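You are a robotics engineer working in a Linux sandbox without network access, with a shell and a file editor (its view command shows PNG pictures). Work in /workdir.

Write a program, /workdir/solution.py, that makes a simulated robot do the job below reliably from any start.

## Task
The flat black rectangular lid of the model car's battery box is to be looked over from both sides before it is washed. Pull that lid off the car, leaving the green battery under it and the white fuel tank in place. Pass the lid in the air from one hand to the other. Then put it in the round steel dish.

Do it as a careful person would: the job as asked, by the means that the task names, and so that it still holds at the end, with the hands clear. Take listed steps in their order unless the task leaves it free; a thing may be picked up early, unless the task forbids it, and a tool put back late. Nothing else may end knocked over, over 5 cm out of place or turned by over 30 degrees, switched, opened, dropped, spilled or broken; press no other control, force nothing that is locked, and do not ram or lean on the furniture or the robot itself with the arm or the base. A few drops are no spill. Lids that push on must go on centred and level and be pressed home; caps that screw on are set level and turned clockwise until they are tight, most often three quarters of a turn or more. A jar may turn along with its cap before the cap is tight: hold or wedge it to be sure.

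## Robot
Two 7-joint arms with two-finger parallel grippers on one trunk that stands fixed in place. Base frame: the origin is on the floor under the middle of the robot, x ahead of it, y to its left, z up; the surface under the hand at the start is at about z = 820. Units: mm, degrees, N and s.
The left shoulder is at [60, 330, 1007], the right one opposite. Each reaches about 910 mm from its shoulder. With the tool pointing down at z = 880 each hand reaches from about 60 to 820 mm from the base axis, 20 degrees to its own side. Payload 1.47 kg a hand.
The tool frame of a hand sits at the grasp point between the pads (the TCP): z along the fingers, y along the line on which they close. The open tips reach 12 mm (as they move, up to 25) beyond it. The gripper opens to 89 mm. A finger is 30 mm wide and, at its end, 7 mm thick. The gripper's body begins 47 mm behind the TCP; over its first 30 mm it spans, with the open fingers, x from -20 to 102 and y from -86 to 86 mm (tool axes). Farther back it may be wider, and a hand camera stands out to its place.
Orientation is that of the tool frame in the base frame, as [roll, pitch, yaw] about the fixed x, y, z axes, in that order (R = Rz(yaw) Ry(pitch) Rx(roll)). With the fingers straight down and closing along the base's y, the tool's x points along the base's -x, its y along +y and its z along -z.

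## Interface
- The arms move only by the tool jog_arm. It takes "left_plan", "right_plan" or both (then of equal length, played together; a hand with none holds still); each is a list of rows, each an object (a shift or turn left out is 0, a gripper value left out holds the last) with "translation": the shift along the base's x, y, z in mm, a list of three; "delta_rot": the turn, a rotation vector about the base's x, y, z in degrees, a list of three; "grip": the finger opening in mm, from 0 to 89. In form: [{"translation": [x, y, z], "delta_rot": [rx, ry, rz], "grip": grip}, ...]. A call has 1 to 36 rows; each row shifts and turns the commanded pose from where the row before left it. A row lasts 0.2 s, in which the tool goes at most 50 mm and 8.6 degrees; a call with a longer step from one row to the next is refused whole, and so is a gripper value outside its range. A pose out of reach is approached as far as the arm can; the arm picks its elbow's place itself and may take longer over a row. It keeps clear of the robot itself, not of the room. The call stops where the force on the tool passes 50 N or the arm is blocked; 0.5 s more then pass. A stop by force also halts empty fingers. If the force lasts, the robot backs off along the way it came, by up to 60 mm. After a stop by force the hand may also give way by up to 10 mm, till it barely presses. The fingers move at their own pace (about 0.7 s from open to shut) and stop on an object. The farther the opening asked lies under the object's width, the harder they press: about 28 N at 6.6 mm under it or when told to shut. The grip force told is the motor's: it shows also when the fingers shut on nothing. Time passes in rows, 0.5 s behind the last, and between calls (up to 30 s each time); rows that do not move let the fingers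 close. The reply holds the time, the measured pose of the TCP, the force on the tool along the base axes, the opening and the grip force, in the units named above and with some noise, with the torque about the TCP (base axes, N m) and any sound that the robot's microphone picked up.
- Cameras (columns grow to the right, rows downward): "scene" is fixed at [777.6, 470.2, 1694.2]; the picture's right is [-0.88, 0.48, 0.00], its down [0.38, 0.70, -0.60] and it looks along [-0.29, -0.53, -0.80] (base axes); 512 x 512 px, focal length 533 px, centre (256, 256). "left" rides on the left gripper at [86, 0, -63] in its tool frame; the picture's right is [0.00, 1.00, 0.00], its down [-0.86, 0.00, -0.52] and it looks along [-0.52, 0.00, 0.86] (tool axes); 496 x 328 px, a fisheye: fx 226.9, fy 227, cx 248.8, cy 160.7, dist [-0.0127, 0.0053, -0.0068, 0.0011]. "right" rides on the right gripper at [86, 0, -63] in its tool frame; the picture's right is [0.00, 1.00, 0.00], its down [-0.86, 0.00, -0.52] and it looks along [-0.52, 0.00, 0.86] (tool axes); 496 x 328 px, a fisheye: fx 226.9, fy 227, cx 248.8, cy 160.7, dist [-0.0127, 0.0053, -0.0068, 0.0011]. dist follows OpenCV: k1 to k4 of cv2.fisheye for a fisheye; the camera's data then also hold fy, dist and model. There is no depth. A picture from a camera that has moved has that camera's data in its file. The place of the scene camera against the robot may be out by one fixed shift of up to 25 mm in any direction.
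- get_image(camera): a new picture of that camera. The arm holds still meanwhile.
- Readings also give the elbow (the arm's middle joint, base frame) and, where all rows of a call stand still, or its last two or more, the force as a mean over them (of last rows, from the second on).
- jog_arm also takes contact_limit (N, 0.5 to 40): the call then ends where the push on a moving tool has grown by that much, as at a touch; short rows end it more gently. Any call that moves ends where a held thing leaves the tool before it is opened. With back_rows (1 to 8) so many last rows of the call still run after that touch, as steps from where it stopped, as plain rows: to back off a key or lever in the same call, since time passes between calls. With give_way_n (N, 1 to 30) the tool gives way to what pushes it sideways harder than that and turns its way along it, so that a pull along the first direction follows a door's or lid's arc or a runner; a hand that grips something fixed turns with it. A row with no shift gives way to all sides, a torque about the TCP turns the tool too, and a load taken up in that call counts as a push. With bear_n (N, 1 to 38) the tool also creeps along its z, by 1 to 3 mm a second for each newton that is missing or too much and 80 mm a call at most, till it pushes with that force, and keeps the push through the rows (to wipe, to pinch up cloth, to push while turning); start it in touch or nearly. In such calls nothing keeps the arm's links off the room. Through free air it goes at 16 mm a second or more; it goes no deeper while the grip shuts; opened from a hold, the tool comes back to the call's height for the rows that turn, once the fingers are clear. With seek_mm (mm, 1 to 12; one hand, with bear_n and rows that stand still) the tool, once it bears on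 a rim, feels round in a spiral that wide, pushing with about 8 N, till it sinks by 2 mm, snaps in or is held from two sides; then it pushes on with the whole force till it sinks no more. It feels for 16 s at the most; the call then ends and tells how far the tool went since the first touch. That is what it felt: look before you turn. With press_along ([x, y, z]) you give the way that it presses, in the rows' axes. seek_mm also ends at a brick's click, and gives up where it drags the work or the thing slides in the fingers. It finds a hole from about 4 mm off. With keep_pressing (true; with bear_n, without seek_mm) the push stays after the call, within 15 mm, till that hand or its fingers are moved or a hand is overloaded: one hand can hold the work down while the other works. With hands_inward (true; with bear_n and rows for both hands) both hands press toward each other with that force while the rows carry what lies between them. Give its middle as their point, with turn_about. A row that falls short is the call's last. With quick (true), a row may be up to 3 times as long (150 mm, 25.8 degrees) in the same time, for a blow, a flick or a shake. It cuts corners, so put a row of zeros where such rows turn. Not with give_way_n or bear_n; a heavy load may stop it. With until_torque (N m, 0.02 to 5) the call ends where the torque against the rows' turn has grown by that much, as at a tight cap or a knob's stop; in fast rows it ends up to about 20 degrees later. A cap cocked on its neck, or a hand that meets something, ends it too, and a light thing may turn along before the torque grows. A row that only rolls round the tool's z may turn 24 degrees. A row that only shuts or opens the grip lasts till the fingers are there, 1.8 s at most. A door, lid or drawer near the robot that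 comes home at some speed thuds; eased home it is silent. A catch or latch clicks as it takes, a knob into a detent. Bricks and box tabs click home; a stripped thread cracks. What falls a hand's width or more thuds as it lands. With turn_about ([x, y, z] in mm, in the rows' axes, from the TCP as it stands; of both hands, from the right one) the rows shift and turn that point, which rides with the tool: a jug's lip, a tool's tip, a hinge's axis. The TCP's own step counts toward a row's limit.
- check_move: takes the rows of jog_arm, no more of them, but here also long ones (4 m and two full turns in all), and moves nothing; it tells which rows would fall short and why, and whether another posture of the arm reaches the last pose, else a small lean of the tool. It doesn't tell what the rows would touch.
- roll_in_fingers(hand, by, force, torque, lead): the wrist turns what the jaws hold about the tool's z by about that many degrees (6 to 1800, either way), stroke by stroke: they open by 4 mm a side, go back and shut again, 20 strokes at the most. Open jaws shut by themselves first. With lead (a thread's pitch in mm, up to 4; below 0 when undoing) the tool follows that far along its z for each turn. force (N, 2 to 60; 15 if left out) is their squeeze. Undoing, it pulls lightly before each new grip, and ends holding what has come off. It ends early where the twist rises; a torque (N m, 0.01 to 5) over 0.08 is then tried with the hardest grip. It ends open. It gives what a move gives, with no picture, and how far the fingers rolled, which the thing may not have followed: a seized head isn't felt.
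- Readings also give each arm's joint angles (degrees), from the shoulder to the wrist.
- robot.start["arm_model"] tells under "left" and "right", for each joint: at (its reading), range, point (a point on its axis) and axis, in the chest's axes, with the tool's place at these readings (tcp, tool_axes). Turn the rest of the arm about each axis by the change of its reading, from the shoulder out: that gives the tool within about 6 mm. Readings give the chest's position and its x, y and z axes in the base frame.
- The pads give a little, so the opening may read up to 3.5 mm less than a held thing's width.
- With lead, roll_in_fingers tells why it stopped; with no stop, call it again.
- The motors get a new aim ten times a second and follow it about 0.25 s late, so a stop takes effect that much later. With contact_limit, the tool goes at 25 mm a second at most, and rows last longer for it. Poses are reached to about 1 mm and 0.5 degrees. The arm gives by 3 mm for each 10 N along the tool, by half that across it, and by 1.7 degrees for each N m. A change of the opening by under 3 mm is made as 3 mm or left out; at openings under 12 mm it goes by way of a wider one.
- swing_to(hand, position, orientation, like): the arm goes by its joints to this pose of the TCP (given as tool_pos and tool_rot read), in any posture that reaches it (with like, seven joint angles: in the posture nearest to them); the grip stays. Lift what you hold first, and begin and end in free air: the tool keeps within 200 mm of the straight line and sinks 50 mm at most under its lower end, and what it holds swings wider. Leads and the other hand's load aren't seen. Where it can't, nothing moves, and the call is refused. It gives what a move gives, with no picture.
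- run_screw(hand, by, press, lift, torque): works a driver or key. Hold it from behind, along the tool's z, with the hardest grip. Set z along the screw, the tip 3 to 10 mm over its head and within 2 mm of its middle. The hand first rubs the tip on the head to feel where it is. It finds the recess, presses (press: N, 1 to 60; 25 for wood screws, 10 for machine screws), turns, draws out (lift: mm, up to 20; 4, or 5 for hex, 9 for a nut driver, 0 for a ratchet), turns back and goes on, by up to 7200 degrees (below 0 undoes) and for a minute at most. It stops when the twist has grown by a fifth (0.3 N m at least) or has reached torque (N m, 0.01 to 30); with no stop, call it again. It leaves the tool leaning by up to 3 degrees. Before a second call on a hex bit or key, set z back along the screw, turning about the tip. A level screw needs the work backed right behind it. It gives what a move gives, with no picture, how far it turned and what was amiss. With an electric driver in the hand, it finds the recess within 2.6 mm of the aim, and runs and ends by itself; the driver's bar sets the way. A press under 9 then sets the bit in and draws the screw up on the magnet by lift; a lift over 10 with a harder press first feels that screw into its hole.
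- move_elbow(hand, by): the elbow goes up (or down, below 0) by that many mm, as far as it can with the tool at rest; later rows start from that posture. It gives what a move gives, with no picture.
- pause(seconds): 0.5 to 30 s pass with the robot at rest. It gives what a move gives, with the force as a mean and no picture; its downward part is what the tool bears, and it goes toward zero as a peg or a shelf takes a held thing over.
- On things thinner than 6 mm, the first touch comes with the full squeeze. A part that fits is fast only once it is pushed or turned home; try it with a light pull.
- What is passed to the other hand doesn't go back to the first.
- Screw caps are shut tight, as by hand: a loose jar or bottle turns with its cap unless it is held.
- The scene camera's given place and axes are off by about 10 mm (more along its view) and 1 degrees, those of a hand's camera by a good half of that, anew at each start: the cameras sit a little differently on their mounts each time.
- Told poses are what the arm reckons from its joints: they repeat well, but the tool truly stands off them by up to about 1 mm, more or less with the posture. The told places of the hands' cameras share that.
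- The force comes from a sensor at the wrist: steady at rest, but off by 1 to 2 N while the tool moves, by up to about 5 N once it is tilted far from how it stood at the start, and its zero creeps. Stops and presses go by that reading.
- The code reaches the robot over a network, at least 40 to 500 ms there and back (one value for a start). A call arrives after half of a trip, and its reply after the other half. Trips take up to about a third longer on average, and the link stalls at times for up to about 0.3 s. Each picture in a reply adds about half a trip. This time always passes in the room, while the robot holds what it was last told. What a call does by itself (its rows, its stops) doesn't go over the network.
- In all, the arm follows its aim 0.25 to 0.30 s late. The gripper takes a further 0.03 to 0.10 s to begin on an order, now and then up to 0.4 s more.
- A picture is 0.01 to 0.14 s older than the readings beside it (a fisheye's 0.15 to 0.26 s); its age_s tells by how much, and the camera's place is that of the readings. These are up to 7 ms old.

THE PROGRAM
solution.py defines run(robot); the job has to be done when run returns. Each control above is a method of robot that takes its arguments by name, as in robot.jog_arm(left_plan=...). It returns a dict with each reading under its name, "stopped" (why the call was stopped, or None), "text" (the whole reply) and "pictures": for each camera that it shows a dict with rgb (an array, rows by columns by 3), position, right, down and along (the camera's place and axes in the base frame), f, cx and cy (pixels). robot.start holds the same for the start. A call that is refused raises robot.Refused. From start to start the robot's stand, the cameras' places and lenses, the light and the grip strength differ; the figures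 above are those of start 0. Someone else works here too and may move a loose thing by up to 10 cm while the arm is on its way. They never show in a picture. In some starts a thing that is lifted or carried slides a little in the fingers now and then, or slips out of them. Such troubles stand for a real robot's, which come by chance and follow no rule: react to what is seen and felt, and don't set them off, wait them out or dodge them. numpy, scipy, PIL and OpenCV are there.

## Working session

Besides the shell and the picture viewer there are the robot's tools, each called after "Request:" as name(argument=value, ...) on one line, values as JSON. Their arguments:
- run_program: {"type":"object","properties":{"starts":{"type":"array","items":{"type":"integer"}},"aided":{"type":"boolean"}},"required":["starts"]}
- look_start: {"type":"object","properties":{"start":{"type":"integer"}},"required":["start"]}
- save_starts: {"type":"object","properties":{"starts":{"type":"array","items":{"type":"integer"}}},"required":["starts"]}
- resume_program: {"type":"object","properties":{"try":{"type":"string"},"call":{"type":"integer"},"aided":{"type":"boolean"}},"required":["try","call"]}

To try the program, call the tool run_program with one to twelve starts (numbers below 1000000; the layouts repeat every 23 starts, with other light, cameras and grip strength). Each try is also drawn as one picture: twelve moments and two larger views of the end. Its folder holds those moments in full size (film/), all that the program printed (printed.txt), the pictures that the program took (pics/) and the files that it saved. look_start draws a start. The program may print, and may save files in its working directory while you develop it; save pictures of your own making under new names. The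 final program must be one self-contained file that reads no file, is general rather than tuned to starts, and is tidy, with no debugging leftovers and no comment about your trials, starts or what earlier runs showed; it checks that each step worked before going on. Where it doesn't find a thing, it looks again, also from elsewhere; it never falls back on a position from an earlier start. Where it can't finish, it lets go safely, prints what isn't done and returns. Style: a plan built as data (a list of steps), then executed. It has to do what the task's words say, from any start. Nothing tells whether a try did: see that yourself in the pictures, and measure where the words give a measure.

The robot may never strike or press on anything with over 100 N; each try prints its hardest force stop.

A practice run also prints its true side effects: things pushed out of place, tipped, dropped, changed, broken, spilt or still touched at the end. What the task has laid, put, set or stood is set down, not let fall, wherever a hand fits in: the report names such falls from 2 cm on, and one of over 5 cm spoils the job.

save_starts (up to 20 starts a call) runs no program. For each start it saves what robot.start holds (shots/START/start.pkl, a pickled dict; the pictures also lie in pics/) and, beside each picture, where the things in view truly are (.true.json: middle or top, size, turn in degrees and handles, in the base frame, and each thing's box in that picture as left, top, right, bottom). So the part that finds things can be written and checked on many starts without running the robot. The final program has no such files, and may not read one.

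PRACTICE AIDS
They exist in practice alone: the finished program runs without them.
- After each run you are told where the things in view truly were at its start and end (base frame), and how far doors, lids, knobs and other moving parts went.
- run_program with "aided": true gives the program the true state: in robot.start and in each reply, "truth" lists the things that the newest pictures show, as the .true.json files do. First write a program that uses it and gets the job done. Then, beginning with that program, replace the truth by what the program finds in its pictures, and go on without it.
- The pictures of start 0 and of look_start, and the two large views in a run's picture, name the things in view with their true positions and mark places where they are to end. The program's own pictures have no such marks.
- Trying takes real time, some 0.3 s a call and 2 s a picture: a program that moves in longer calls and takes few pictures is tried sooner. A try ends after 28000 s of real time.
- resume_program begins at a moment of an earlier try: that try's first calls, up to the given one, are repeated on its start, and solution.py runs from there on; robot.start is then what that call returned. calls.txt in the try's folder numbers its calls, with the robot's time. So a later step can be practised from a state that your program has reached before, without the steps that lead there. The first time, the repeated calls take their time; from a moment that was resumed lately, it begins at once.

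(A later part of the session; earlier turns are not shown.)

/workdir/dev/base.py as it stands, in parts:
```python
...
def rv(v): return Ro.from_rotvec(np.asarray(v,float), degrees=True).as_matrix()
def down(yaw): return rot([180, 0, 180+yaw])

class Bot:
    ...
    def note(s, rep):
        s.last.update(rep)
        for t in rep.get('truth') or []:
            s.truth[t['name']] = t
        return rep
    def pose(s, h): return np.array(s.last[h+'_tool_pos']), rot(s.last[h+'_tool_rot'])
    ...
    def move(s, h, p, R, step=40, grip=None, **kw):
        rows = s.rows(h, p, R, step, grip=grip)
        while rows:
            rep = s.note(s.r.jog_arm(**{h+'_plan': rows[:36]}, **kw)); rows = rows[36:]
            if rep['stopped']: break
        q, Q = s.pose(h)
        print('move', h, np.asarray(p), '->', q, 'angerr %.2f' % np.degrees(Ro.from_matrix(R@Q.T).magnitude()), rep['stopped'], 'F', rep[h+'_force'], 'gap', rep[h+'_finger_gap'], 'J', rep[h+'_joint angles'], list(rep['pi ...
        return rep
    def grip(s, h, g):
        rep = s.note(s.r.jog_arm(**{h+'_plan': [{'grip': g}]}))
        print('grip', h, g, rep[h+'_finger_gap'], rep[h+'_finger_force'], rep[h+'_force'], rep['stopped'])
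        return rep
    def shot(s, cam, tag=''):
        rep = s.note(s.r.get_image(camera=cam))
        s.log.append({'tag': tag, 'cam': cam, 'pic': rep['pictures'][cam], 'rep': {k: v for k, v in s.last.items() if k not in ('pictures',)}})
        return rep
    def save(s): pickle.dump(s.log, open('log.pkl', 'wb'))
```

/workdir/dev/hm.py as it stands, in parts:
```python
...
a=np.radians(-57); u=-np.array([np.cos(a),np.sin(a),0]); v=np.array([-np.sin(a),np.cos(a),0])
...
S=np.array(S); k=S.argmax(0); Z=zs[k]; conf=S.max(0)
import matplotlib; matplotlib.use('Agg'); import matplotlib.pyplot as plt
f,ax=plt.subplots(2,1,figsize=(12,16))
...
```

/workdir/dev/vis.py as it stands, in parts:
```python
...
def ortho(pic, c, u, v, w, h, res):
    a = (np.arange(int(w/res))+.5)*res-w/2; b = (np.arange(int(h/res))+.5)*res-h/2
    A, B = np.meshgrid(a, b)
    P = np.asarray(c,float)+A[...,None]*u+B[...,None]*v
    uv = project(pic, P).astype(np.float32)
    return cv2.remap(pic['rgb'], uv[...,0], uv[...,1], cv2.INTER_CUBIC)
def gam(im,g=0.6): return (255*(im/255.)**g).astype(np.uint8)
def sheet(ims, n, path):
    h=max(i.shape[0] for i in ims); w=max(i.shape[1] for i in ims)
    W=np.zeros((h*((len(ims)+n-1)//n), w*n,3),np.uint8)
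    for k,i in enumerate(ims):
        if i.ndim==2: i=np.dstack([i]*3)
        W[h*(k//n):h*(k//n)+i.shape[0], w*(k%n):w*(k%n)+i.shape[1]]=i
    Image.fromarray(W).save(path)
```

View /workdir/view/a.png

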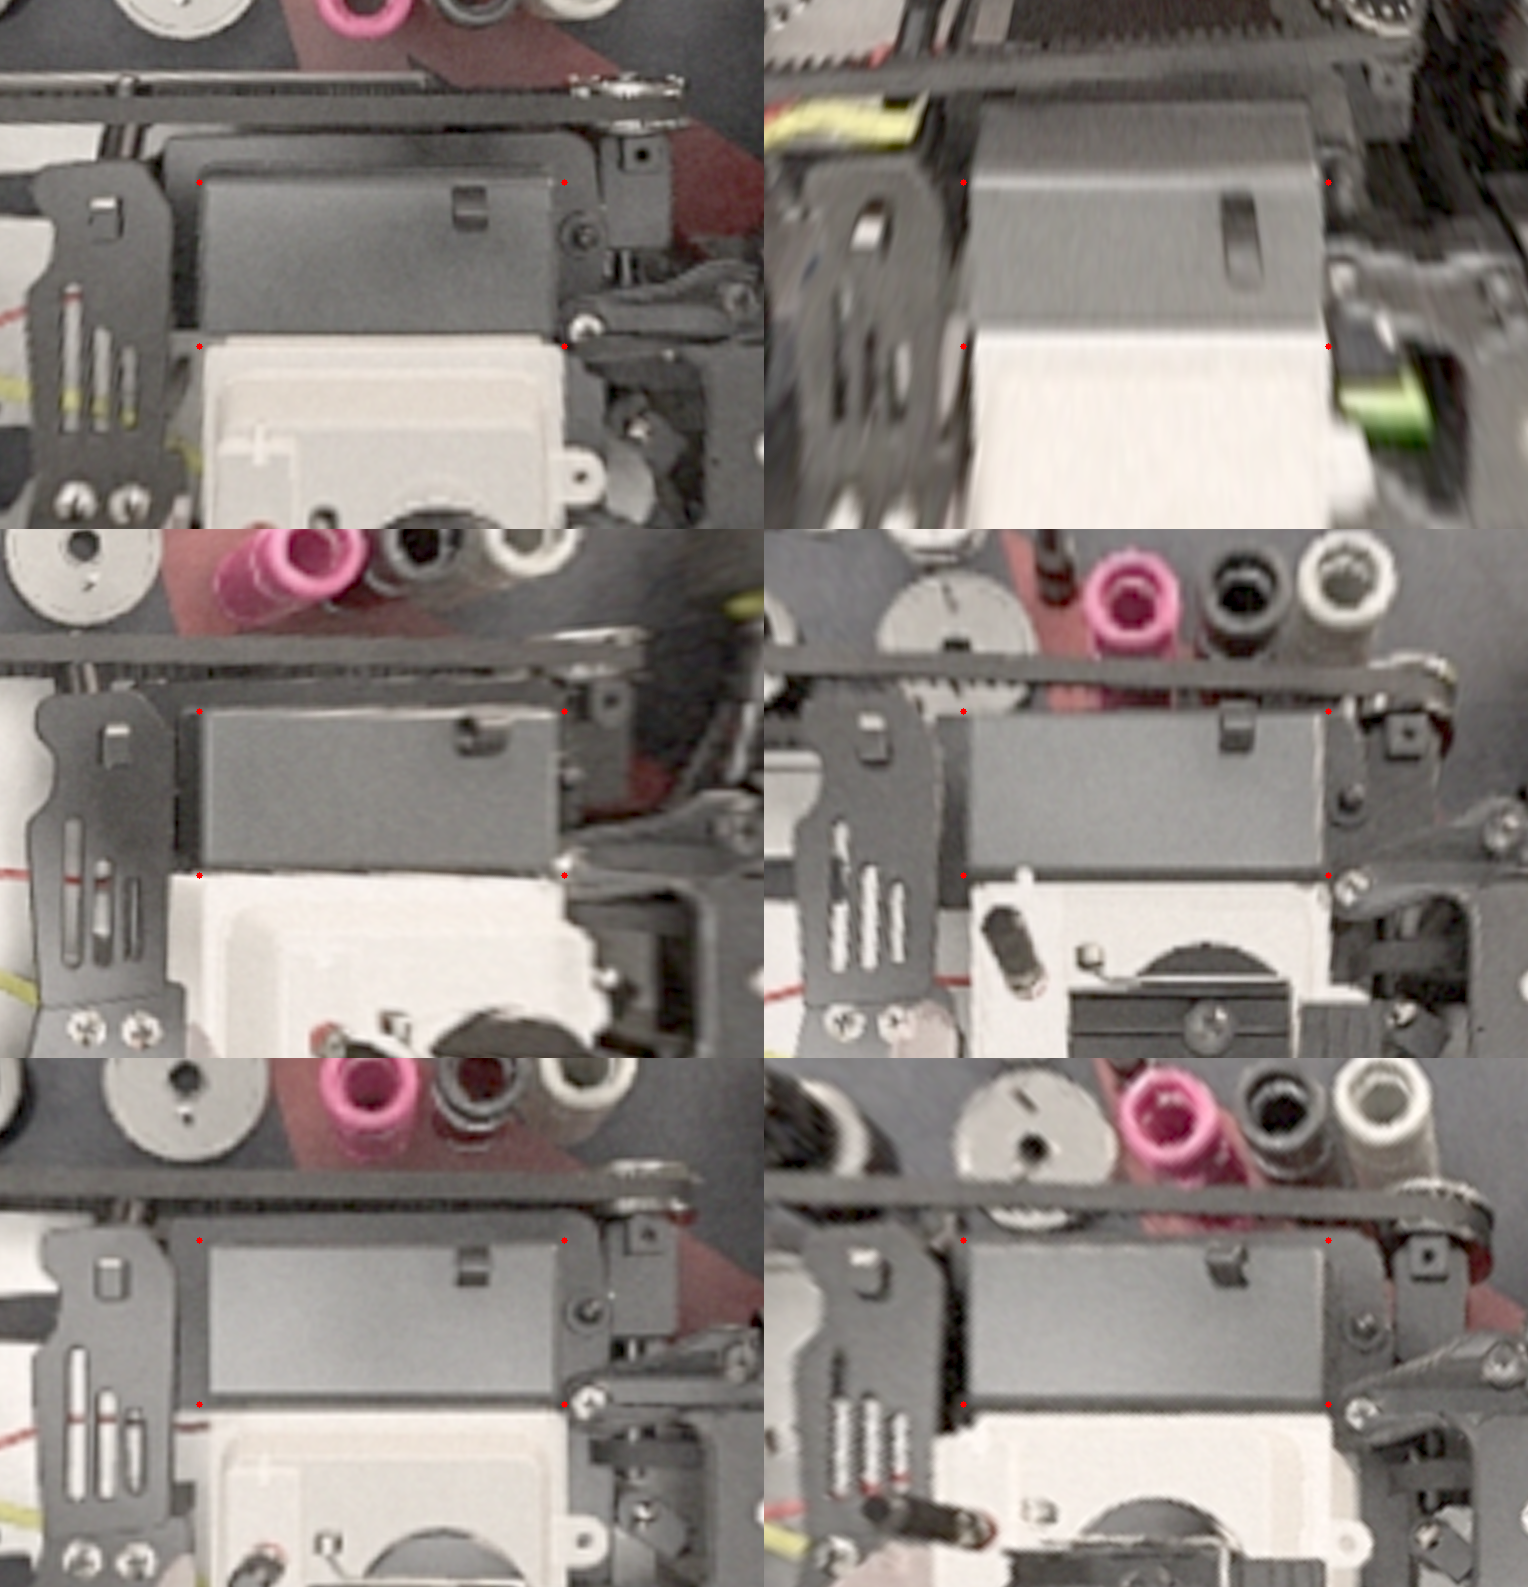

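```bash
cd /workdir; python3 - <<'E'
s=open('dev/hm.py').read()
s=s[:s.index('import matplotlib')]+'''
g=np.take_along_axis(np.array(MM),k[None],0)[0]; g=((g-g.min())/(g.max()-g.min())*255).astype(np.uint8)
K=4.5
g=cv2.cvtColor(cv2.resize(g,None,fx=K,fy=K,interpolation=cv2.INTER_CUBIC),cv2.COLOR_GRAY2RGB)
for y in range(5,Z.shape[0],10):
    for x in range(5,Z.shape[1],10):
        if conf[y,x]>.10: cv2.putText(g,'%d'%(Z[y,x]-800),(int(x*K)-10,int(y*K)+5),0,.5,(255,255,0) if Z[y,x]<857 else (255,60,60),1,cv2.LINE_AA)
for t in range(-60,61,10):
    cv2.putText(g,str(t),(int((t+65)/res*K)-8,14),0,.5,(0,255,255),1); cv2.line(g,(int((t+65)/res*K),16),(int((t+65)/res*K),28),(0,255,255))
for t in range(-40,41,10):
    cv2.putText(g,str(t),(2,int((t+50)/res*K)+5),0,.5,(0,255,255),1)
Image.fromarray(g).save('view/a.png')
'''
open('dev/hm.py','w').write(s)
E
python3 dev/hm.py
```

```text
(no output)
```

View /workdir/view/a.png

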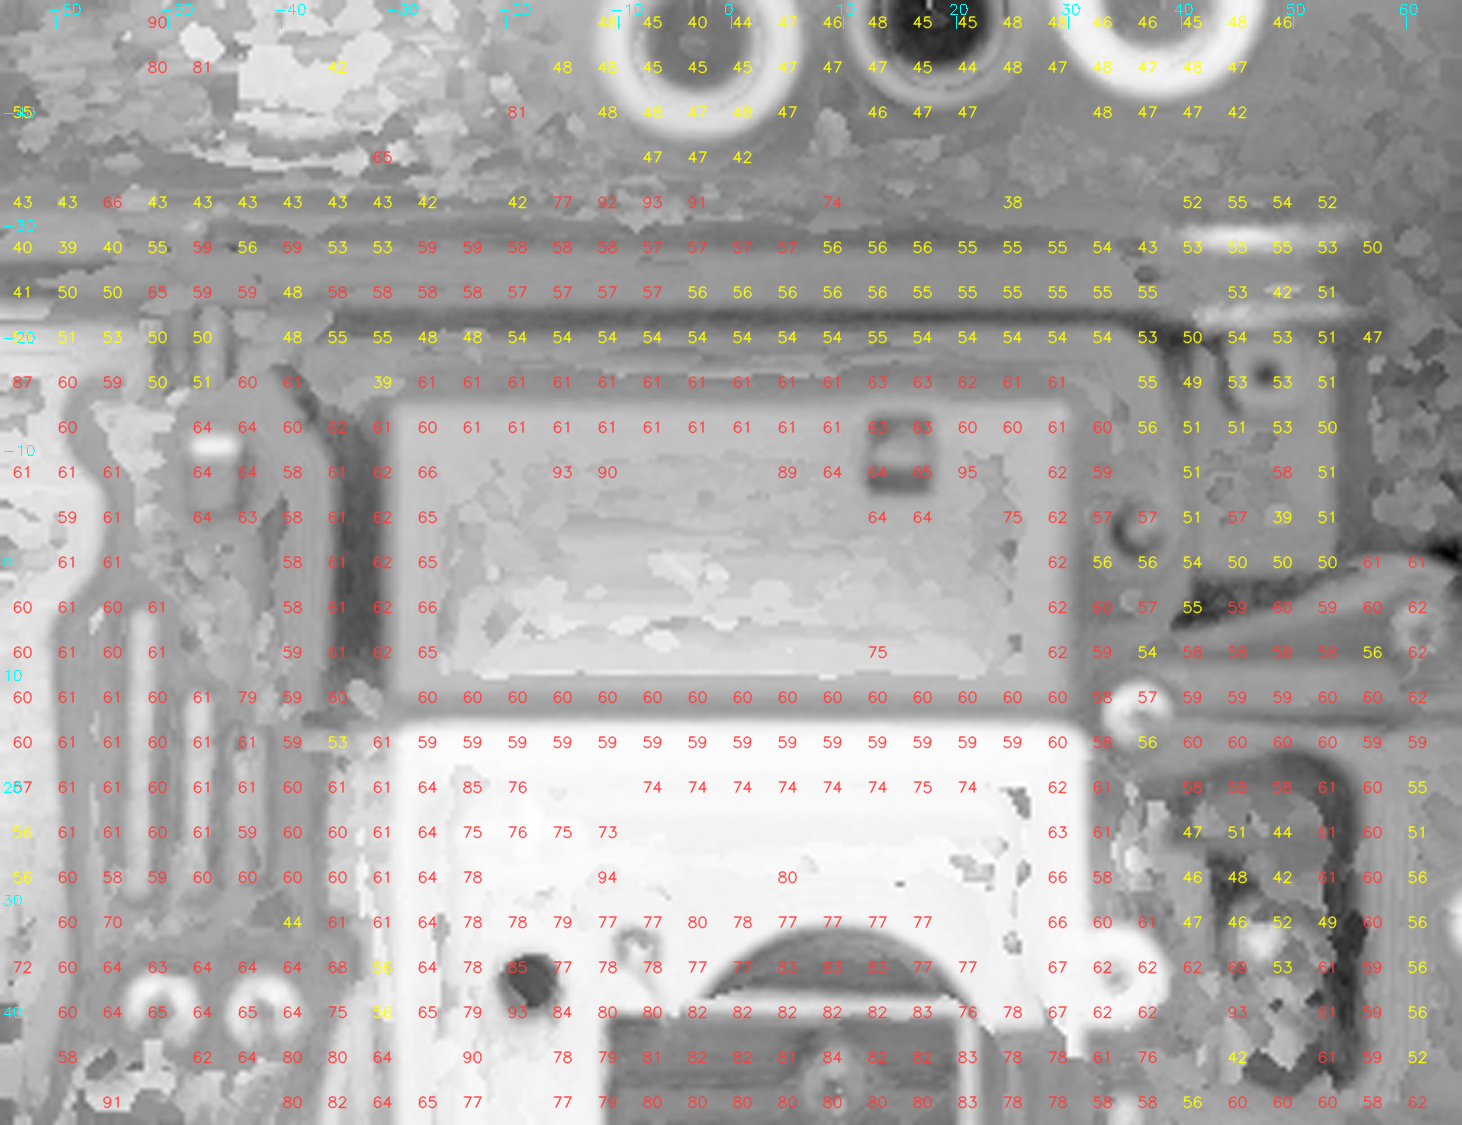

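```bash
cd /workdir; cat >> dev/base.py <<'E'

def touch(b, h, d, limit=3, step=2.0, say=''):
    d = np.asarray(d, float); n = min(36, max(1, math.ceil(np.linalg.norm(d)/step)))
    rep = b.note(b.r.jog_arm(**{h+'_plan': [{'translation': (d/n).tolist()}]*n}, contact_limit=limit))
    print('touch', say, np.array(rep[h+'_tool_pos']), 'F', rep[h+'_force'], 'T', rep[h+'_torque'], 'gap', rep[h+'_finger_gap'], rep['stopped'])
    return rep
def quiet(f, *a, **k):
    import io, contextlib
    with contextlib.redirect_stdout(io.StringIO()): return f(*a, **k)
E
cat > dev/ex3.py <<'E'
def run(robot):
    b = Bot(robot)
    lid = b.truth['battery box lid']; c = np.array(lid['centre']); c[2] = 862
    a = np.radians(-57); u = -np.array([np.cos(a), np.sin(a), 0]); v = np.array([-np.sin(a), np.cos(a), 0])
    h = 'left'
    quiet(b.move, 'right', [330,-300,1150], down(0))
    R = down(33)
    for g in [89, 75, 66, 60, 40, 28, 14, 0]:
        quiet(b.move, h, [450, 220, 855], R, grip=g)
        quiet(b.grip, h, g)
        rep = touch(b, h, [0,0,-30], step=1.5, say=f'table g{g}')
    print(rep['text'])
    quiet(b.move, h, [450, 220, 950], R)
    quiet(b.move, h, c+[0,0,80], R)
    for du, dv in [(-10,-5),(15,-5),(-45,15),(-45,-5),(-39,-31),(-10,-37),(41,-15),(41,0)]:
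        quiet(b.move, h, c+du*u+dv*v+[0,0,50], R)
        quiet(b.move, h, c+du*u+dv*v+[0,0,36], R)
        touch(b, h, [0,0,-25], step=1.5, say=f'car {du} {dv}')
        quiet(b.move, h, c+du*u+dv*v+[0,0,50], R)
    b.save()
E
cat dev/base.py dev/ex3.py > solution.py
```

```text
(no output)
```

Request:
run_program(starts=[0], aided=true)

```text
start 0: the program ran to its end; ended at 121 s after 59 calls; force stops 0; side effects: none; picture: runs/006_start0/film.png
truly, at the start (base frame, mm): model car middle [691.0, 78.0, 880.0], turned -57.0 degrees; battery box lid middle [667.0, 60.0, 860.0], turned -57.0 degrees; steel parts dish middle [450.0, -50.0, 832.0], turned -90.0 degrees; clutch shoe middle [617.0, -54.0, 822.0], turned -51.0 degrees; clutch shoe middle [619.0, -28.0, 822.0], turned -54.0 degrees; clutch nut middle [619.0, 4.0, 830.0], turned -80.0 degrees; front foam wheel middle [566.0, 123.0, 850.0], turned -57.0 degrees; exhaust coupler middle [605.0, 65.0, 833.0], turned -90.0 degrees; front left steering knuckle middle [574.0, 128.0, 850.0], turned to -0.0 degrees (shut -18.0, open 18.0); exhaust coupler middle [617.0, 50.0, 833.0], turned -90.0 degrees; exhaust coupler middle [631.0, 33.0, 833.0], turned -90.0 degrees; nitro engine middle [652.0, -237.0, 865.0], turned -110.0 degrees; flywheel middle [645.0, -4.0, 826.0], turned -54.0 degrees; front belt pulley middle [621.0, 87.0, 842.0], turned to 1.4 degrees (shut 0.0, open 360.0); clutch bell middle [672.0, -42.0, 833.0], turned -90.0 degrees
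truly, at the end (base frame, mm): model car middle [692.0, 77.0, 880.0], turned -57.0 degrees; battery box lid middle [668.0, 60.0, 860.0], turned -57.0 degrees; steel parts dish middle [450.0, -50.0, 832.0], turned -90.0 degrees; tank lid middle [702.0, 94.0, 877.0], turned to -0.0 degrees (shut 0.0, open 85.0); front left tie rod middle [620.0, 118.0, 849.0], turned to 0.1 degrees (shut -20.0, open 20.0); front belt pulley middle [621.0, 86.0, 842.0], turned to 2.2 degrees (shut 0.0, open 360.0); fuel tank middle [700.0, 82.0, 861.0], turned -57.0 degrees; front left suspension arm middle [603.0, 138.0, 841.0], turned to -0.0 degrees (shut 0.0, open 4.0); exhaust coupler middle [605.0, 65.0, 833.0], turned -90.0 degrees; exhaust coupler middle [617.0, 50.0, 833.0], turned -90.0 degrees; front left steering knuckle middle [575.0, 127.0, 850.0], turned to -0.1 degrees (shut -18.0, open 18.0); front right tie rod middle [689.0, 162.0, 849.0], turned to 0.1 degrees (shut -20.0, open 20.0); exhaust coupler middle [631.0, 33.0, 833.0], turned -90.0 degrees; front foam wheel middle [567.0, 122.0, 850.0], turned -57.0 degrees; front right suspension arm middle [675.0, 186.0, 841.0], turned to -0.0 degrees (shut 0.0, open 4.0); flywheel middle [645.0, -4.0, 826.0], turned -54.0 degrees
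truly, parts that move: front left steering knuckle turns from -18 (shut) to 18 (open) degrees: -0 at the start, -0.1 to -0 on the way, -0.1 at the end; front belt pulley turns from 0 (shut) to 360 (open) degrees: 1.4 at the start, 1.4 to 3.6 on the way, 2.2 at the end; front left suspension arm turns from 0 (shut) to 4 (open) degrees: -0 at the start, -0 to -0 on the way, -0 at the end; front left tie rod turns from -20 (shut) to 20 (open) degrees: 0 at the start, 0 to 0.1 on the way, 0.1 at the end; front right suspension arm turns from 0 (shut) to 4 (open) degrees: -0 at the start, -0 to -0 on the way, -0 at the end; front right tie rod turns from -20 (shut) to 20 (open) degrees: 0 at the start, 0 to 0.1 on the way, 0.1 at the end; tank lid turns from 0 (shut) to 85 (open) degrees: -0 at the start, -0 to -0 on the way, -0 at the end; rear belt pulley turns from 0 (shut) to 360 (open) degrees: 1.9 at the start, 1.9 to 4.9 on the way, 3.4 at the end
40.2, -1.5, 40.9, -130.3]
left_elbow: [107.0, 320.1, 1300.9]
right_tool_pos: [330.0, -299.7, 1150.1]
right_tool_rot: [-180.0, 0.0, 179.9]
right_force: [0.1, 0.2, 0.3]
right_torque: [-0.03, 0.02, 0.0]
right_finger_gap: 88.8
right_finger_force: 0.1
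right_joint angles: [40.9, -40.4, -19.6, 118.3, -12.8, 100.2, -156.5]
right_elbow: [-43.9, -443.0, 1262.1]
left joints allow a turn about the tool's z of: [40.0, -300.0]
chest position: [-0.1, -0.1, 1007.0]
chest axes: [[1.0, 0.0, 0.0], [0.0, 1.0, 0.0], [0.0, 0.0, 1.0]]
stopped in row 9 (left hand): the force on the tool changed by as much as was asked; the commanded pose now lies on the row's line, as far along as the tool got
touch car -10 -5 [669.   49.7 885.9] F [0.1, 0.3, 0.6] T [-0.01, 0.04, 0.01] gap 0.0 stopped in row 12 (left hand): the force on the tool changed by as much as was asked; the commanded pose now lies on the row's line, as far along as the tool got
touch car 15 -5 [655.4  70.4 891.2] F [-0.1, 0.6, 0.8] T [-0.03, 0.02, 0.01] gap 0.0 stopped in row 8 (left hand): the force on the tool changed by as much as was asked; the commanded pose now lies on the row's line, as far along as the tool got
touch car -45 15 [701.8  32.2 886. ] F [-0.1, 0.1, 0.5] T [-0.01, -0.02, 0.0] gap 0.0 None
touch car -45 -5 [687.9  19.8 886. ] F [-0.2, 0.5, 0.9] T [-0.02, 0.01, 0.01] gap 0.0 stopped in row 10 (left hand): the force on the tool changed by as much as was asked; the commanded pose now lies on the row's line, as far along as the tool got
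touch car -39 -31 [663.   10.2 885.8] F [0.2, 0.2, 1.0] T [-0.02, 0.01, 0.01] gap 0.0 stopped in row 12 (left hand): the force on the tool changed by as much as was asked; the commanded pose now lies on the row's line, as far along as the tool got
touch car -10 -37 [641.1  30.2 881.2] F [-0.4, 0.4, 0.9] T [-0.02, -0.01, 0.02] gap 0.0 stopped in row 14 (left hand): the force on the tool changed by as much as was asked; the commanded pose now lies on the row's line, as far along as the tool got
touch car 41 -15 [632.4  85.8 878.8] F [-0.1, 0.4, 0.8] T [-0.02, 0.03, 0.0] gap 0.0 stopped in row 15 (left hand): the force on the tool changed by as much as was asked; the commanded pose now lies on the row's line, as far along as the tool got
touch car 41 0 [644.5  93.8 881.8] F [0.3, 0.4, 0.6] T [-0.05, 0.0, 0.02] gap 0.0 stopped in row 14 (left hand): the force on the tool changed by as much as was asked; the commanded pose now lies on the row's line, as far along as the tool got
```

```bash
cd /workdir; grep touch runs/006_start0/printed.txt | cut -c1-150
```

```text
touch table g89 [450.3 219.8 832.5] F [-0.1, 0.2, 0.6] T [-0.02, 0.01, 0.0] gap 88.8 stopped in row 17 (left hand): the force on the tool changed by a
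touch table g75 [449.3 219.8 837.5] F [0.1, 0.7, 1.0] T [-0.08, 0.03, 0.01] gap 74.8 stopped in row 14 (left hand): the force on the tool changed by a
touch table g66 [450.7 220.3 839.9] F [0.0, 0.2, 0.8] T [0.0, 0.03, 0.0] gap 65.9 stopped in row 12 (left hand): the force on the tool changed by as m
touch table g60 [450.1 220.2 841.2] F [-0.2, 0.3, 0.3] T [-0.04, -0.02, 0.0] gap 59.9 stopped in row 11 (left hand): the force on the tool changed by 
touch table g40 [450.1 219.6 844.5] F [-0.3, 0.8, 0.9] T [-0.08, 0.0, 0.0] gap 40.0 stopped in row 9 (left hand): the force on the tool changed by as 
touch table g28 [449.4 220.1 845.4] F [0.3, -0.1, 0.0] T [0.02, 0.04, 0.01] gap 28.1 stopped in row 8 (left hand): the force on the tool changed by as
touch table g14 [449.9 219.5 845.4] F [-0.1, 0.3, 0.7] T [-0.01, -0.01, 0.01] gap 14.0 stopped in row 9 (left hand): the force on the tool changed by 
touch table g0 [450.2 220.5 844.5] F [0.2, 0.2, 0.8] T [0.01, 0.07, -0.01] gap 0.0 stopped in row 9 (left hand): the force on the tool changed by as m
touch car -10 -5 [669.   49.7 885.9] F [0.1, 0.3, 0.6] T [-0.01, 0.04, 0.01] gap 0.0 stopped in row 12 (left hand): the force on the tool changed by a
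touch car 15 -5 [655.4  70.4 891.2] F [-0.1, 0.6, 0.8] T [-0.03, 0.02, 0.01] gap 0.0 stopped in row 8 (left hand): the force on the tool changed by as
touch car -45 15 [701.8  32.2 886. ] F [-0.1, 0.1, 0.5] T [-0.01, -0.02, 0.0] gap 0.0 None
touch car -45 -5 [687.9  19.8 886. ] F [-0.2, 0.5, 0.9] T [-0.02, 0.01, 0.01] gap 0.0 stopped in row 10 (left hand): the force on the tool changed by 
touch car -39 -31 [663.   10.2 885.8] F [0.2, 0.2, 1.0] T [-0.02, 0.01, 0.01] gap 0.0 stopped in row 12 (left hand): the force on the tool changed by 
touch car -10 -37 [641.1  30.2 881.2] F [-0.4, 0.4, 0.9] T [-0.02, -0.01, 0.02] gap 0.0 stopped in row 14 (left hand): the force on the tool changed b
touch car 41 -15 [632.4  85.8 878.8] F [-0.1, 0.4, 0.8] T [-0.02, 0.03, 0.0] gap 0.0 stopped in row 15 (left hand): the force on the tool changed by a
touch car 41 0 [644.5  93.8 881.8] F [0.3, 0.4, 0.6] T [-0.05, 0.0, 0.02] gap 0.0 stopped in row 14 (left hand): the force on the tool changed by as m
```

View /workdir/runs/006_start0/film.png

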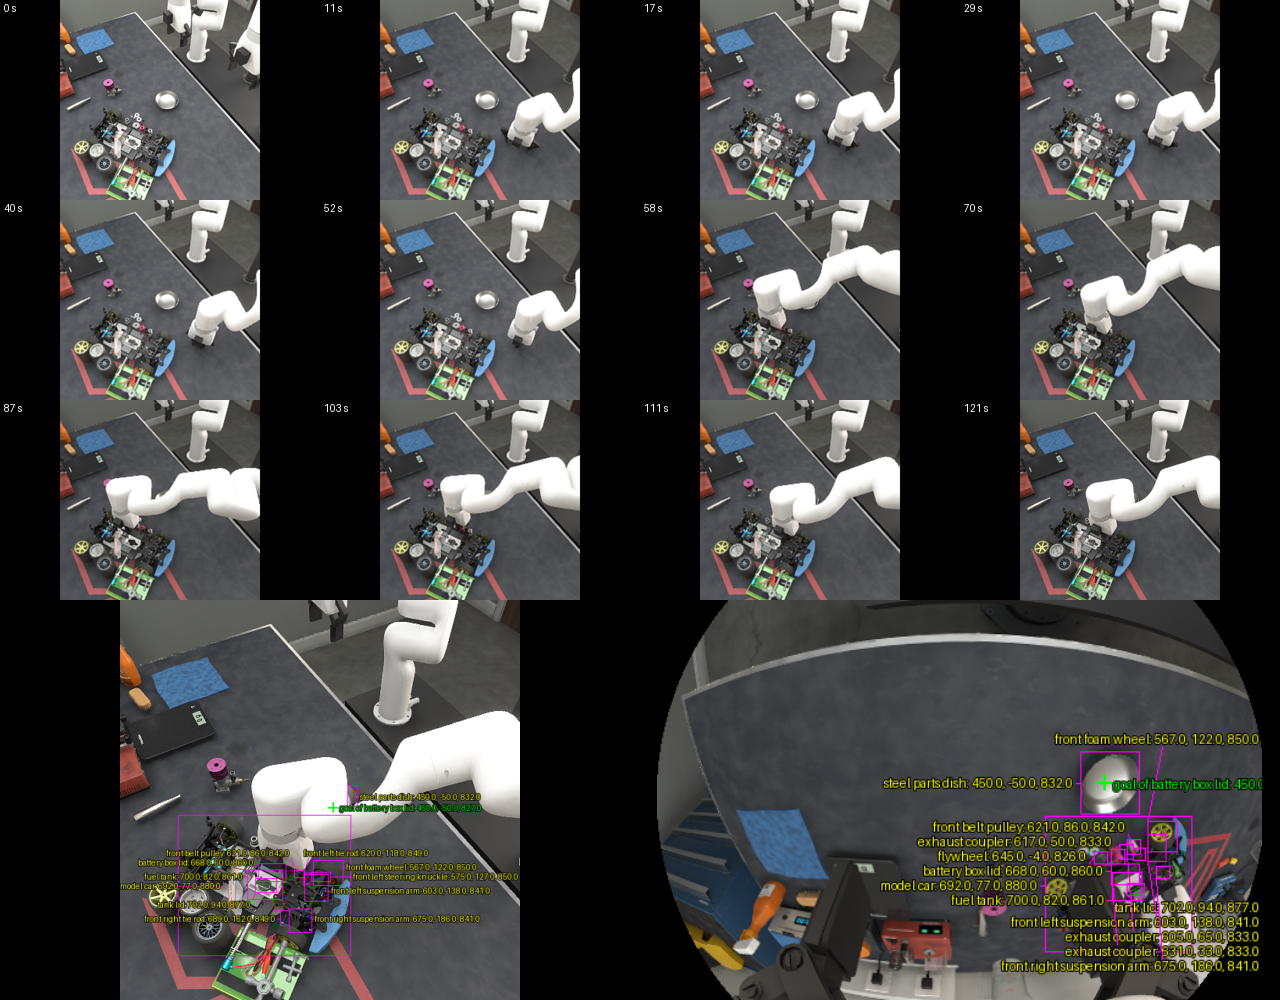

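```bash
cd /workdir; cat > dev/ex4.py <<'E'
def run(robot):
    b = Bot(robot)
    lid = b.truth['battery box lid']; c = np.array([667.3, 60.3, 861.5])
    a = np.radians(-57); u = -np.array([np.cos(a), np.sin(a), 0]); v = np.array([-np.sin(a), np.cos(a), 0])
    h = 'left'
    quiet(b.move, 'right', [330,-300,1150], down(0))
    R = down(33)
    quiet(b.move, h, c+[0,0,80], R, grip=70)
    for du in [1,2,3,4,5]:
        quiet(b.move, h, c+du*u-10*v+[0,0,30], R, grip=70)
        r = touch(b, h, [0,0,-20], step=1.0, say=f'gap du {du}')
        print('   rear inner face u', (np.array(r[h+'_tool_pos'])-c)@u-35, 'tip z', r[h+'_tool_pos'][2]-18.9)
        quiet(b.move, h, c+du*u-10*v+[0,0,30], R)
    quiet(b.move, h, c+15*u-9*v+[0,0,50], R, grip=18)
    b.shot(h, 'above nub')
    quiet(b.move, h, c+15*u-9*v+[0,0,33], R)
    touch(b, h, [0,0,-15], step=1.0, say='nub')
    b.shot(h, 'at nub')
    b.grip(h, 0)
    b.shot(h, 'gripped')
    for i in range(8):
        rep = b.note(robot.jog_arm(left_plan=[{'translation':[0,0,1.5]}]))
        print('pull', rep[h+'_tool_pos'], rep[h+'_force'], rep[h+'_torque'], rep[h+'_finger_gap'], rep[h+'_finger_force'], rep['stopped'], [l for l in rep['text'].split('\n') if 'sound' in l or 'heard' in l])
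    b.shot(h, 'pulled')
    print(b.truth['battery box lid'])
    b.move(h, b.pose(h)[0]+[0,0,60], R)
    b.shot(h, 'up')
    print(b.truth['battery box lid'])
    b.save()
E
cat dev/base.py dev/ex4.py > solution.py
```

```text
(no output)
```

Request:
run_program(starts=[0], aided=true)

```text
start 0: the program ran to its end; ended at 63 s after 35 calls; force stops 0; side effects: battery lid is still touched; picture: runs/007_start0/film.png
truly, at the start (base frame, mm): model car middle [691.0, 78.0, 880.0], turned -57.0 degrees; battery box lid middle [667.0, 60.0, 860.0], turned -57.0 degrees; steel parts dish middle [450.0, -50.0, 832.0], turned -90.0 degrees; clutch shoe middle [617.0, -54.0, 822.0], turned -51.0 degrees; clutch shoe middle [619.0, -28.0, 822.0], turned -54.0 degrees; clutch nut middle [619.0, 4.0, 830.0], turned -80.0 degrees; front foam wheel middle [566.0, 123.0, 850.0], turned -57.0 degrees; exhaust coupler middle [605.0, 65.0, 833.0], turned -90.0 degrees; front left steering knuckle middle [574.0, 128.0, 850.0], turned to -0.0 degrees (shut -18.0, open 18.0); exhaust coupler middle [617.0, 50.0, 833.0], turned -90.0 degrees; exhaust coupler middle [631.0, 33.0, 833.0], turned -90.0 degrees; nitro engine middle [652.0, -237.0, 865.0], turned -110.0 degrees; flywheel middle [645.0, -4.0, 826.0], turned -54.0 degrees; front belt pulley middle [621.0, 87.0, 842.0], turned to 1.4 degrees (shut 0.0, open 360.0); clutch bell middle [672.0, -42.0, 833.0], turned -90.0 degrees
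truly, at the end (base frame, mm): model car middle [692.0, 78.0, 880.0], turned -57.0 degrees; battery box lid middle [667.0, 61.0, 932.0], turned -57.0 degrees; steel parts dish middle [450.0, -50.0, 832.0], turned -90.0 degrees; tank lid middle [701.0, 95.0, 877.0], turned to -0.0 degrees (shut 0.0, open 85.0); receiver battery middle [668.0, 60.0, 843.0], turned -57.0 degrees; fuel tank middle [700.0, 83.0, 861.0], turned -57.0 degrees; front belt pulley middle [621.0, 87.0, 842.0], turned to 1.4 degrees (shut 0.0, open 360.0); front left tie rod middle [620.0, 118.0, 849.0], turned to 0.1 degrees (shut -20.0, open 20.0); exhaust coupler middle [617.0, 50.0, 833.0], turned -90.0 degrees; exhaust coupler middle [631.0, 33.0, 833.0], turned -90.0 degrees; exhaust coupler middle [605.0, 65.0, 833.0], turned -90.0 degrees; front left suspension arm middle [602.0, 139.0, 841.0], turned to -0.0 degrees (shut 0.0, open 4.0); front left steering knuckle middle [574.0, 128.0, 850.0], turned to -0.1 degrees (shut -18.0, open 18.0); front foam wheel middle [566.0, 123.0, 850.0], turned -57.0 degrees; front right tie rod middle [688.0, 163.0, 849.0], turned to 0.1 degrees (shut -20.0, open 20.0); clutch nut middle [619.0, 4.0, 830.0], turned -80.0 degrees
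truly, parts that move: front left steering knuckle turns from -18 (shut) to 18 (open) degrees: -0 at the start, -0.1 to -0 on the way, -0.1 at the end; front belt pulley turns from 0 (shut) to 360 (open) degrees: 1.4 at the start, -0.1 to 14 on the way, 1.4 at the end; tank lid turns from 0 (shut) to 85 (open) degrees: -0 at the start, -0 to -0 on the way, -0 at the end; front left tie rod turns from -20 (shut) to 20 (open) degrees: 0 at the start, 0 to 0.1 on the way, 0.1 at the end; front right tie rod turns from -20 (shut) to 20 (open) degrees: 0 at the start, 0 to 0.1 on the way, 0.1 at the end; front left suspension arm turns from 0 (shut) to 4 (open) degrees: -0 at the start, -0 to -0 on the way, -0 at the end; rear belt pulley turns from 0 (shut) to 360 (open) degrees: 1.9 at the start, 1.9 to 1.9 on the way, 1.9 at the end
 gap 69.9 stopped in row 16 (left hand): the force on the tool changed by as much as was asked; the commanded pose now lies on the row's line, as far along as the tool got
   rear inner face u -33.951790894329164 tip z 861.1
touch gap du 3 [658.3  57.4 880. ] F [0.1, -0.1, 1.2] T [-0.03, -0.02, 0.0] gap 69.9 stopped in row 15 (left hand): the force on the tool changed by as much as was asked; the commanded pose now lies on the row's line, as far along as the tool got
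   rear inner face u -32.53039333190648 tip z 861.1
touch gap du 4 [657.3  58.2 880.2] F [0.0, 0.0, 0.6] T [-0.03, -0.04, 0.01] gap 69.9 stopped in row 16 (left hand): the force on the tool changed by as much as was asked; the commanded pose now lies on the row's line, as far along as the tool got
   rear inner face u -31.314817842535113 tip z 861.3000000000001
touch gap du 5 [657.1  57.9 880. ] F [-0.1, 0.6, 0.8] T [-0.06, -0.01, 0.01] gap 69.9 stopped in row 16 (left hand): the force on the tool changed by as much as was asked; the commanded pose now lies on the row's line, as far along as the tool got
   rear inner face u -31.457491205915776 tip z 861.1
touch nub [652.   68.1 886.7] F [0.0, 0.4, 0.8] T [-0.02, 0.02, 0.0] gap 17.6 stopped in row 11 (left hand): the force on the tool changed by as much as was asked; the commanded pose now lies on the row's line, as far along as the tool got
grip left 0 5.7 27.4 [-0.1, -0.2, 0.1] None
pull [651.9, 68.0, 886.6] [0.1, 0.2, -1.5] [-0.08, 0.03, -0.01] 5.7 27.0 None []
pull [651.9, 68.0, 889.7] [0.2, 0.1, 0.2] [-0.01, 0.04, 0.0] 5.7 26.6 None ['heard: pop']
pull [651.6, 68.0, 891.3] [0.4, 0.1, 0.0] [-0.01, 0.06, 0.0] 5.7 27.0 None []
pull [651.7, 68.0, 892.3] [0.3, 0.4, -0.1] [-0.07, 0.05, 0.01] 5.7 27.0 None []
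pull [651.8, 67.9, 894.5] [0.2, 0.2, 0.0] [-0.02, 0.04, 0.0] 5.7 26.7 None []
pull [651.7, 68.2, 895.8] [-0.1, -0.1, 0.2] [0.01, 0.0, 0.0] 5.7 26.9 None []
pull [651.4, 68.0, 896.8] [0.0, 0.2, 0.0] [-0.03, 0.01, 0.0] 5.7 27.1 None []
pull [651.7, 68.0, 899.3] [-0.1, -0.1, -0.2] [0.01, -0.01, 0.0] 5.7 27.2 None []
{'name': 'battery box lid', 'centre': [667.0, 61.0, 872.0], 'size': [62.0, 28.0, 13.0], 'yaw': -57.0, 'tilt': 0, 'foot_top_z': [865.0, 879.0]}
move left [651.7  68.  959.3] -> [650.8  68.1 957.9] angerr 0.41 None F [0.4, -0.1, -1.0] gap 5.7 J [38.9, 39.7, -24.5, 65.2, 15.4, 78.4, -130.7] []
{'name': 'battery box lid', 'centre': [667.0, 61.0, 932.0], 'size': [62.0, 28.0, 13.0], 'yaw': -57.0, 'tilt': 1, 'foot_top_z': [925.0, 939.0]}
```

```bash
cd /workdir; python3 - <<'E'
import sys; sys.path.insert(0,'dev')
from vis import *
L=pickle.load(open('runs/007_start0/log.pkl','rb'))
sheet([cv2.resize(gam(e['pic']['rgb'][60:328,100:400]),None,fx=2.5,fy=2.5,interpolation=cv2.INTER_CUBIC) for e in [L[0],L[1],L[3],L[4]]],2,'view/a.png')
for t in L[-1]['rep']['truth']:
    if 'batt' in t['name']: print(t)
E
```

```text
{'name': 'battery box lid', 'centre': [667.0, 61.0, 932.0], 'size': [62.0, 28.0, 13.0], 'yaw': -57.0, 'tilt': 1, 'foot_top_z': [925.0, 939.0]}
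{'name': 'receiver battery', 'centre': [668.0, 60.0, 843.0], 'size': [52.0, 21.0, 14.0], 'yaw': -57.0, 'tilt': 0, 'foot_top_z': [836.0, 850.0]}
```

View /workdir/view/a.png

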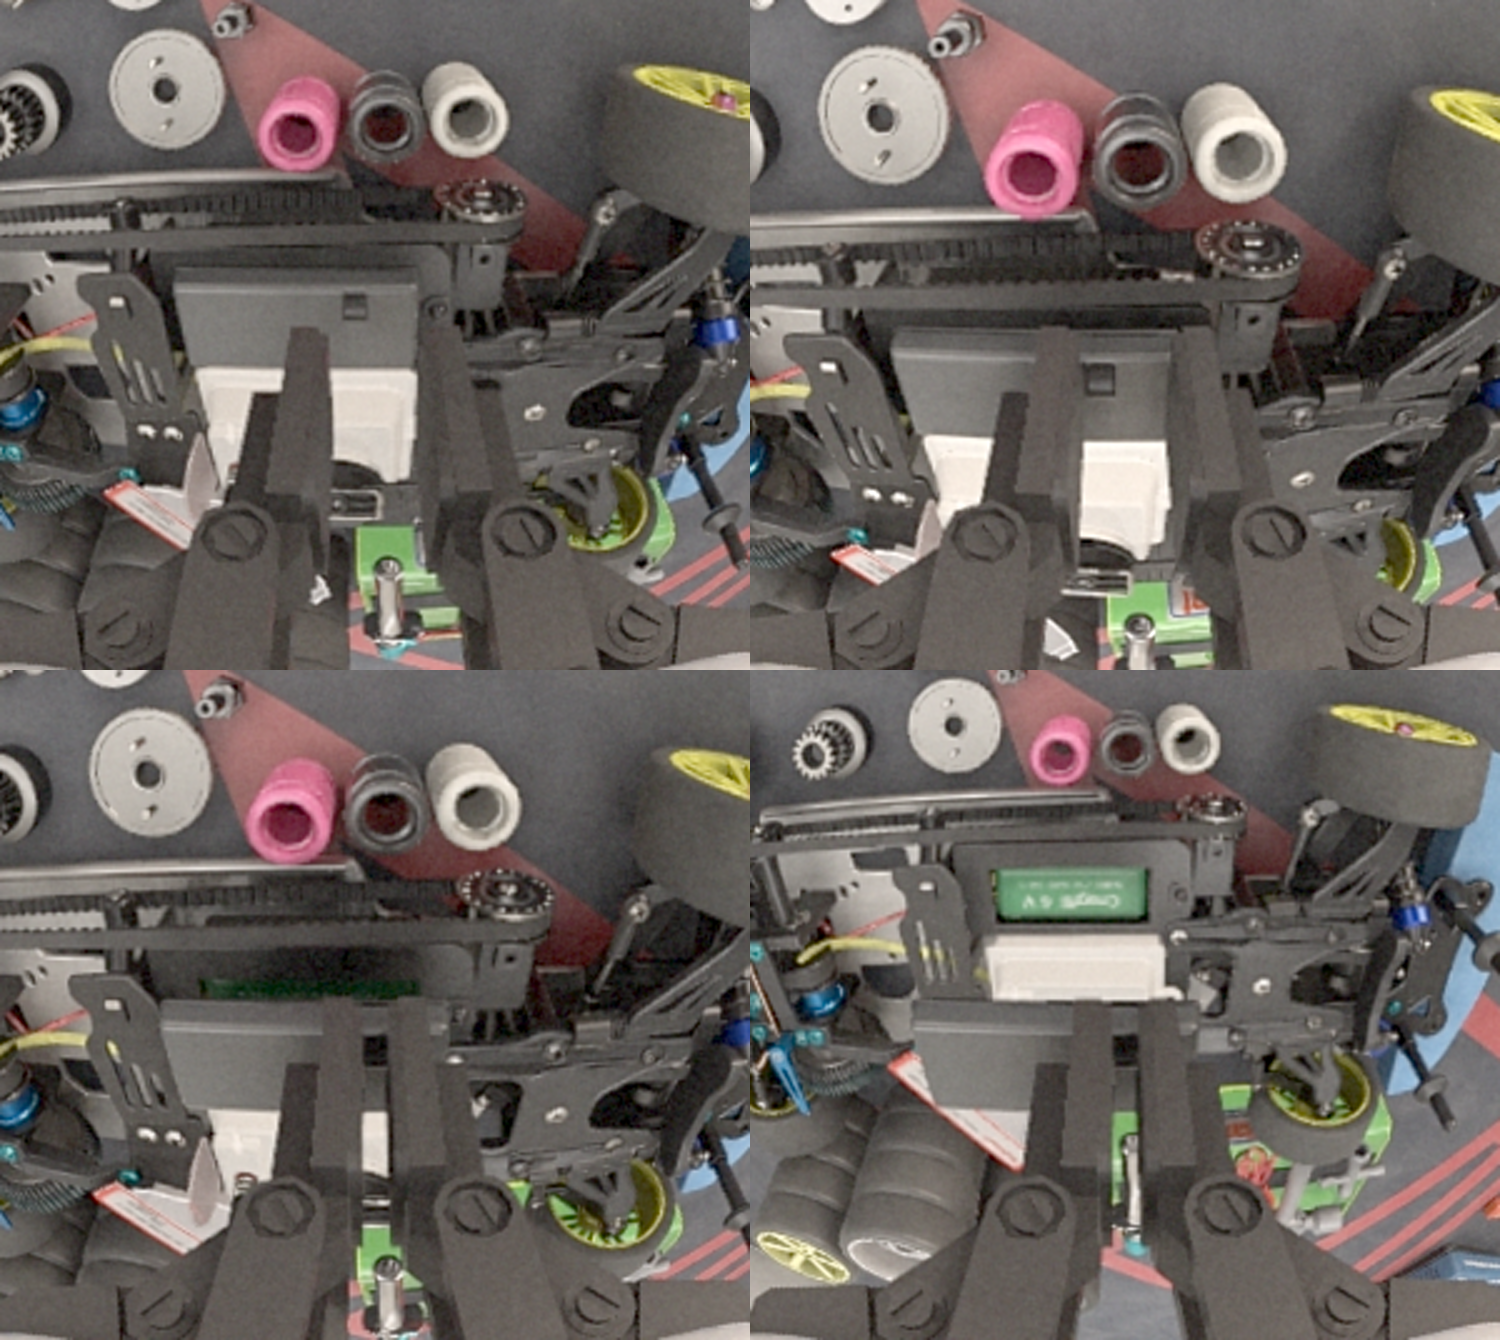

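```bash
cd /workdir; cat > dev/ex5.py <<'E'
def run(robot):
    b = Bot(robot)
    b.move('left', [420, 130, 950], down(0), grip=6)
    # right camera looks along +y
    R = rv([59,0,0])@down(90)
    b.move('right', [420,-160,1000], down(45))
    b.move('right', [420,-100,1075], R, grip=89)
    b.shot('right', 'side'); b.shot('scene')
    b.move('left', [420, 130, 950], down(90))
    b.shot('right', 'front'); b.shot('scene')
    b.grip('left', 30)
    b.shot('right', 'front30')
    b.save()
E
cat dev/base.py dev/ex5.py > solution.py
```

```text
(no output)
```

Request:
run_program(starts=[2], aided=true)

```text
start 2: the program ran to its end; ended at 14 s after 10 calls; force stops 0; side effects: none; picture: runs/008_start2/film.png
truly, at the start (base frame, mm): model car middle [741.0, 78.0, 880.0], turned -57.0 degrees; battery box lid middle [717.0, 60.0, 860.0], turned -57.0 degrees; steel parts dish middle [500.0, -50.0, 832.0], turned -90.0 degrees; front foam wheel middle [616.0, 123.0, 850.0], turned -57.0 degrees; front left steering knuckle middle [624.0, 128.0, 850.0], turned to -0.0 degrees (shut -18.0, open 18.0)
truly, at the end (base frame, mm): model car middle [741.0, 78.0, 880.0], turned -57.0 degrees; battery box lid middle [717.0, 60.0, 860.0], turned -57.0 degrees; steel parts dish middle [500.0, -50.0, 832.0], turned -90.0 degrees; front foam wheel middle [616.0, 123.0, 850.0], turned -57.0 degrees; front left steering knuckle middle [624.0, 128.0, 850.0], turned to -0.0 degrees (shut -18.0, open 18.0); front left suspension arm middle [652.0, 139.0, 841.0], turned to -0.0 degrees (shut 0.0, open 4.0); front left tie rod middle [670.0, 118.0, 849.0], turned to 0.0 degrees (shut -20.0, open 20.0); exhaust coupler middle [655.0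, 65.0, 833.0], turned -90.0 degrees; front belt pulley middle [671.0, 87.0, 842.0], turned to 1.4 degrees (shut 0.0, open 360.0); exhaust coupler middle [667.0, 50.0, 833.0], turned -90.0 degrees; pinion gear middle [654.0, -11.0, 824.0], turned -90.0 degrees; exhaust coupler middle [681.0, 33.0, 833.0], turned -90.0 degrees; clutch nut middle [669.0, 4.0, 830.0], turned -80.0 degrees; clutch shoe middle [669.0, -28.0, 822.0], turned -54.0 degrees; front right suspension arm middle [725.0, 186.0, 841.0], turned to -0.0 degrees (shut 0.0, open 4.0); flywheel middle [695.0, -4.0, 826.0], turned -54.0 degrees
truly, parts that move: front left steering knuckle turns from -18 (shut) to 18 (open) degrees: -0 at the start, -0 to -0 on the way, -0 at the end; front left suspension arm turns from 0 (shut) to 4 (open) degrees: -0 at the start, -0 to -0 on the way, -0 at the end; front left tie rod turns from -20 (shut) to 20 (open) degrees: 0 at the start, 0 to 0 on the way, 0 at the end; front belt pulley turns from 0 (shut) to 360 (open) degrees: 1.4 at the start, 1.4 to 1.4 on the way, 1.4 at the end; front right suspension arm turns from 0 (shut) to 4 (open) degrees: -0 at the start, -0 to -0 on the way, -0 at the end
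move left [420 130 950] -> [420.4 130.6 950. ] angerr 0.14 None F [0.0, 0.2, 0.2] gap 5.5 J [63.2, -11.8, -32.5, 130.4, -7.4, 59.7, -145.1] []
move right [ 420 -160 1000] -> [ 419.9 -159.8  999.3] angerr 0.37 None F [-0.6, -0.1, 0.1] gap 88.8 J [95.8, -32.7, -58.4, 125.4, -28.7, 75.3, -174.9] []
move right [ 420 -100 1075] -> [ 419.9 -117.8 1065.4] angerr 22.54 stopped in row 9 (right hand): the arm was blocked (forearm on something outside); the commanded pose is now the measured one F [-0.7, 0.4, 0.4] gap 88.8 J [128.9, -111.8, -44.3, 132.0, -72.8, 96.7, -175.1] []
move left [420 130 950] -> [420.5 129.  950.3] angerr 0.17 None F [0.1, 0.3, 0.0] gap 5.5 J [52.1, -10.3, -21.9, 130.1, -4.5, 59.8, -57.1] []
grip left 30 29.7 0.2 [0.2, 0.0, 0.0] None
```

```bash
cd /workdir; python3 - <<'E'
import sys; sys.path.insert(0,'dev')
from vis import *
L=pickle.load(open('runs/008_start2/log.pkl','rb'))
ims=[]
for i,(ax) in [(0,np.array([1.,0,0])),(2,np.array([1.,0,0]))]:
    im=gam(ortho(L[i]['pic'],[420,130,1040],ax,np.array([0,0,-1.]),300,300,.4),.8)
    for t in range(-140,141,20):
        cv2.line(im,(int((t+150)/.4),0),(int((t+150)/.4),750),(0,255,255) if t==0 else (0,110,110),1)
        cv2.line(im,(0,int((t+160)/.4)),(750,int((t+160)/.4)),(0,255,255) if t==80 else (0,110,110),1)
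    ims.append(im)
ims+= [cv2.resize(L[1]['pic']['rgb'],None,fx=1.45,fy=1.45),cv2.resize(L[3]['pic']['rgb'],None,fx=1.45,fy=1.45)]
sheet(ims,2,'view/a.png')
E
```

```text
(no output)
```

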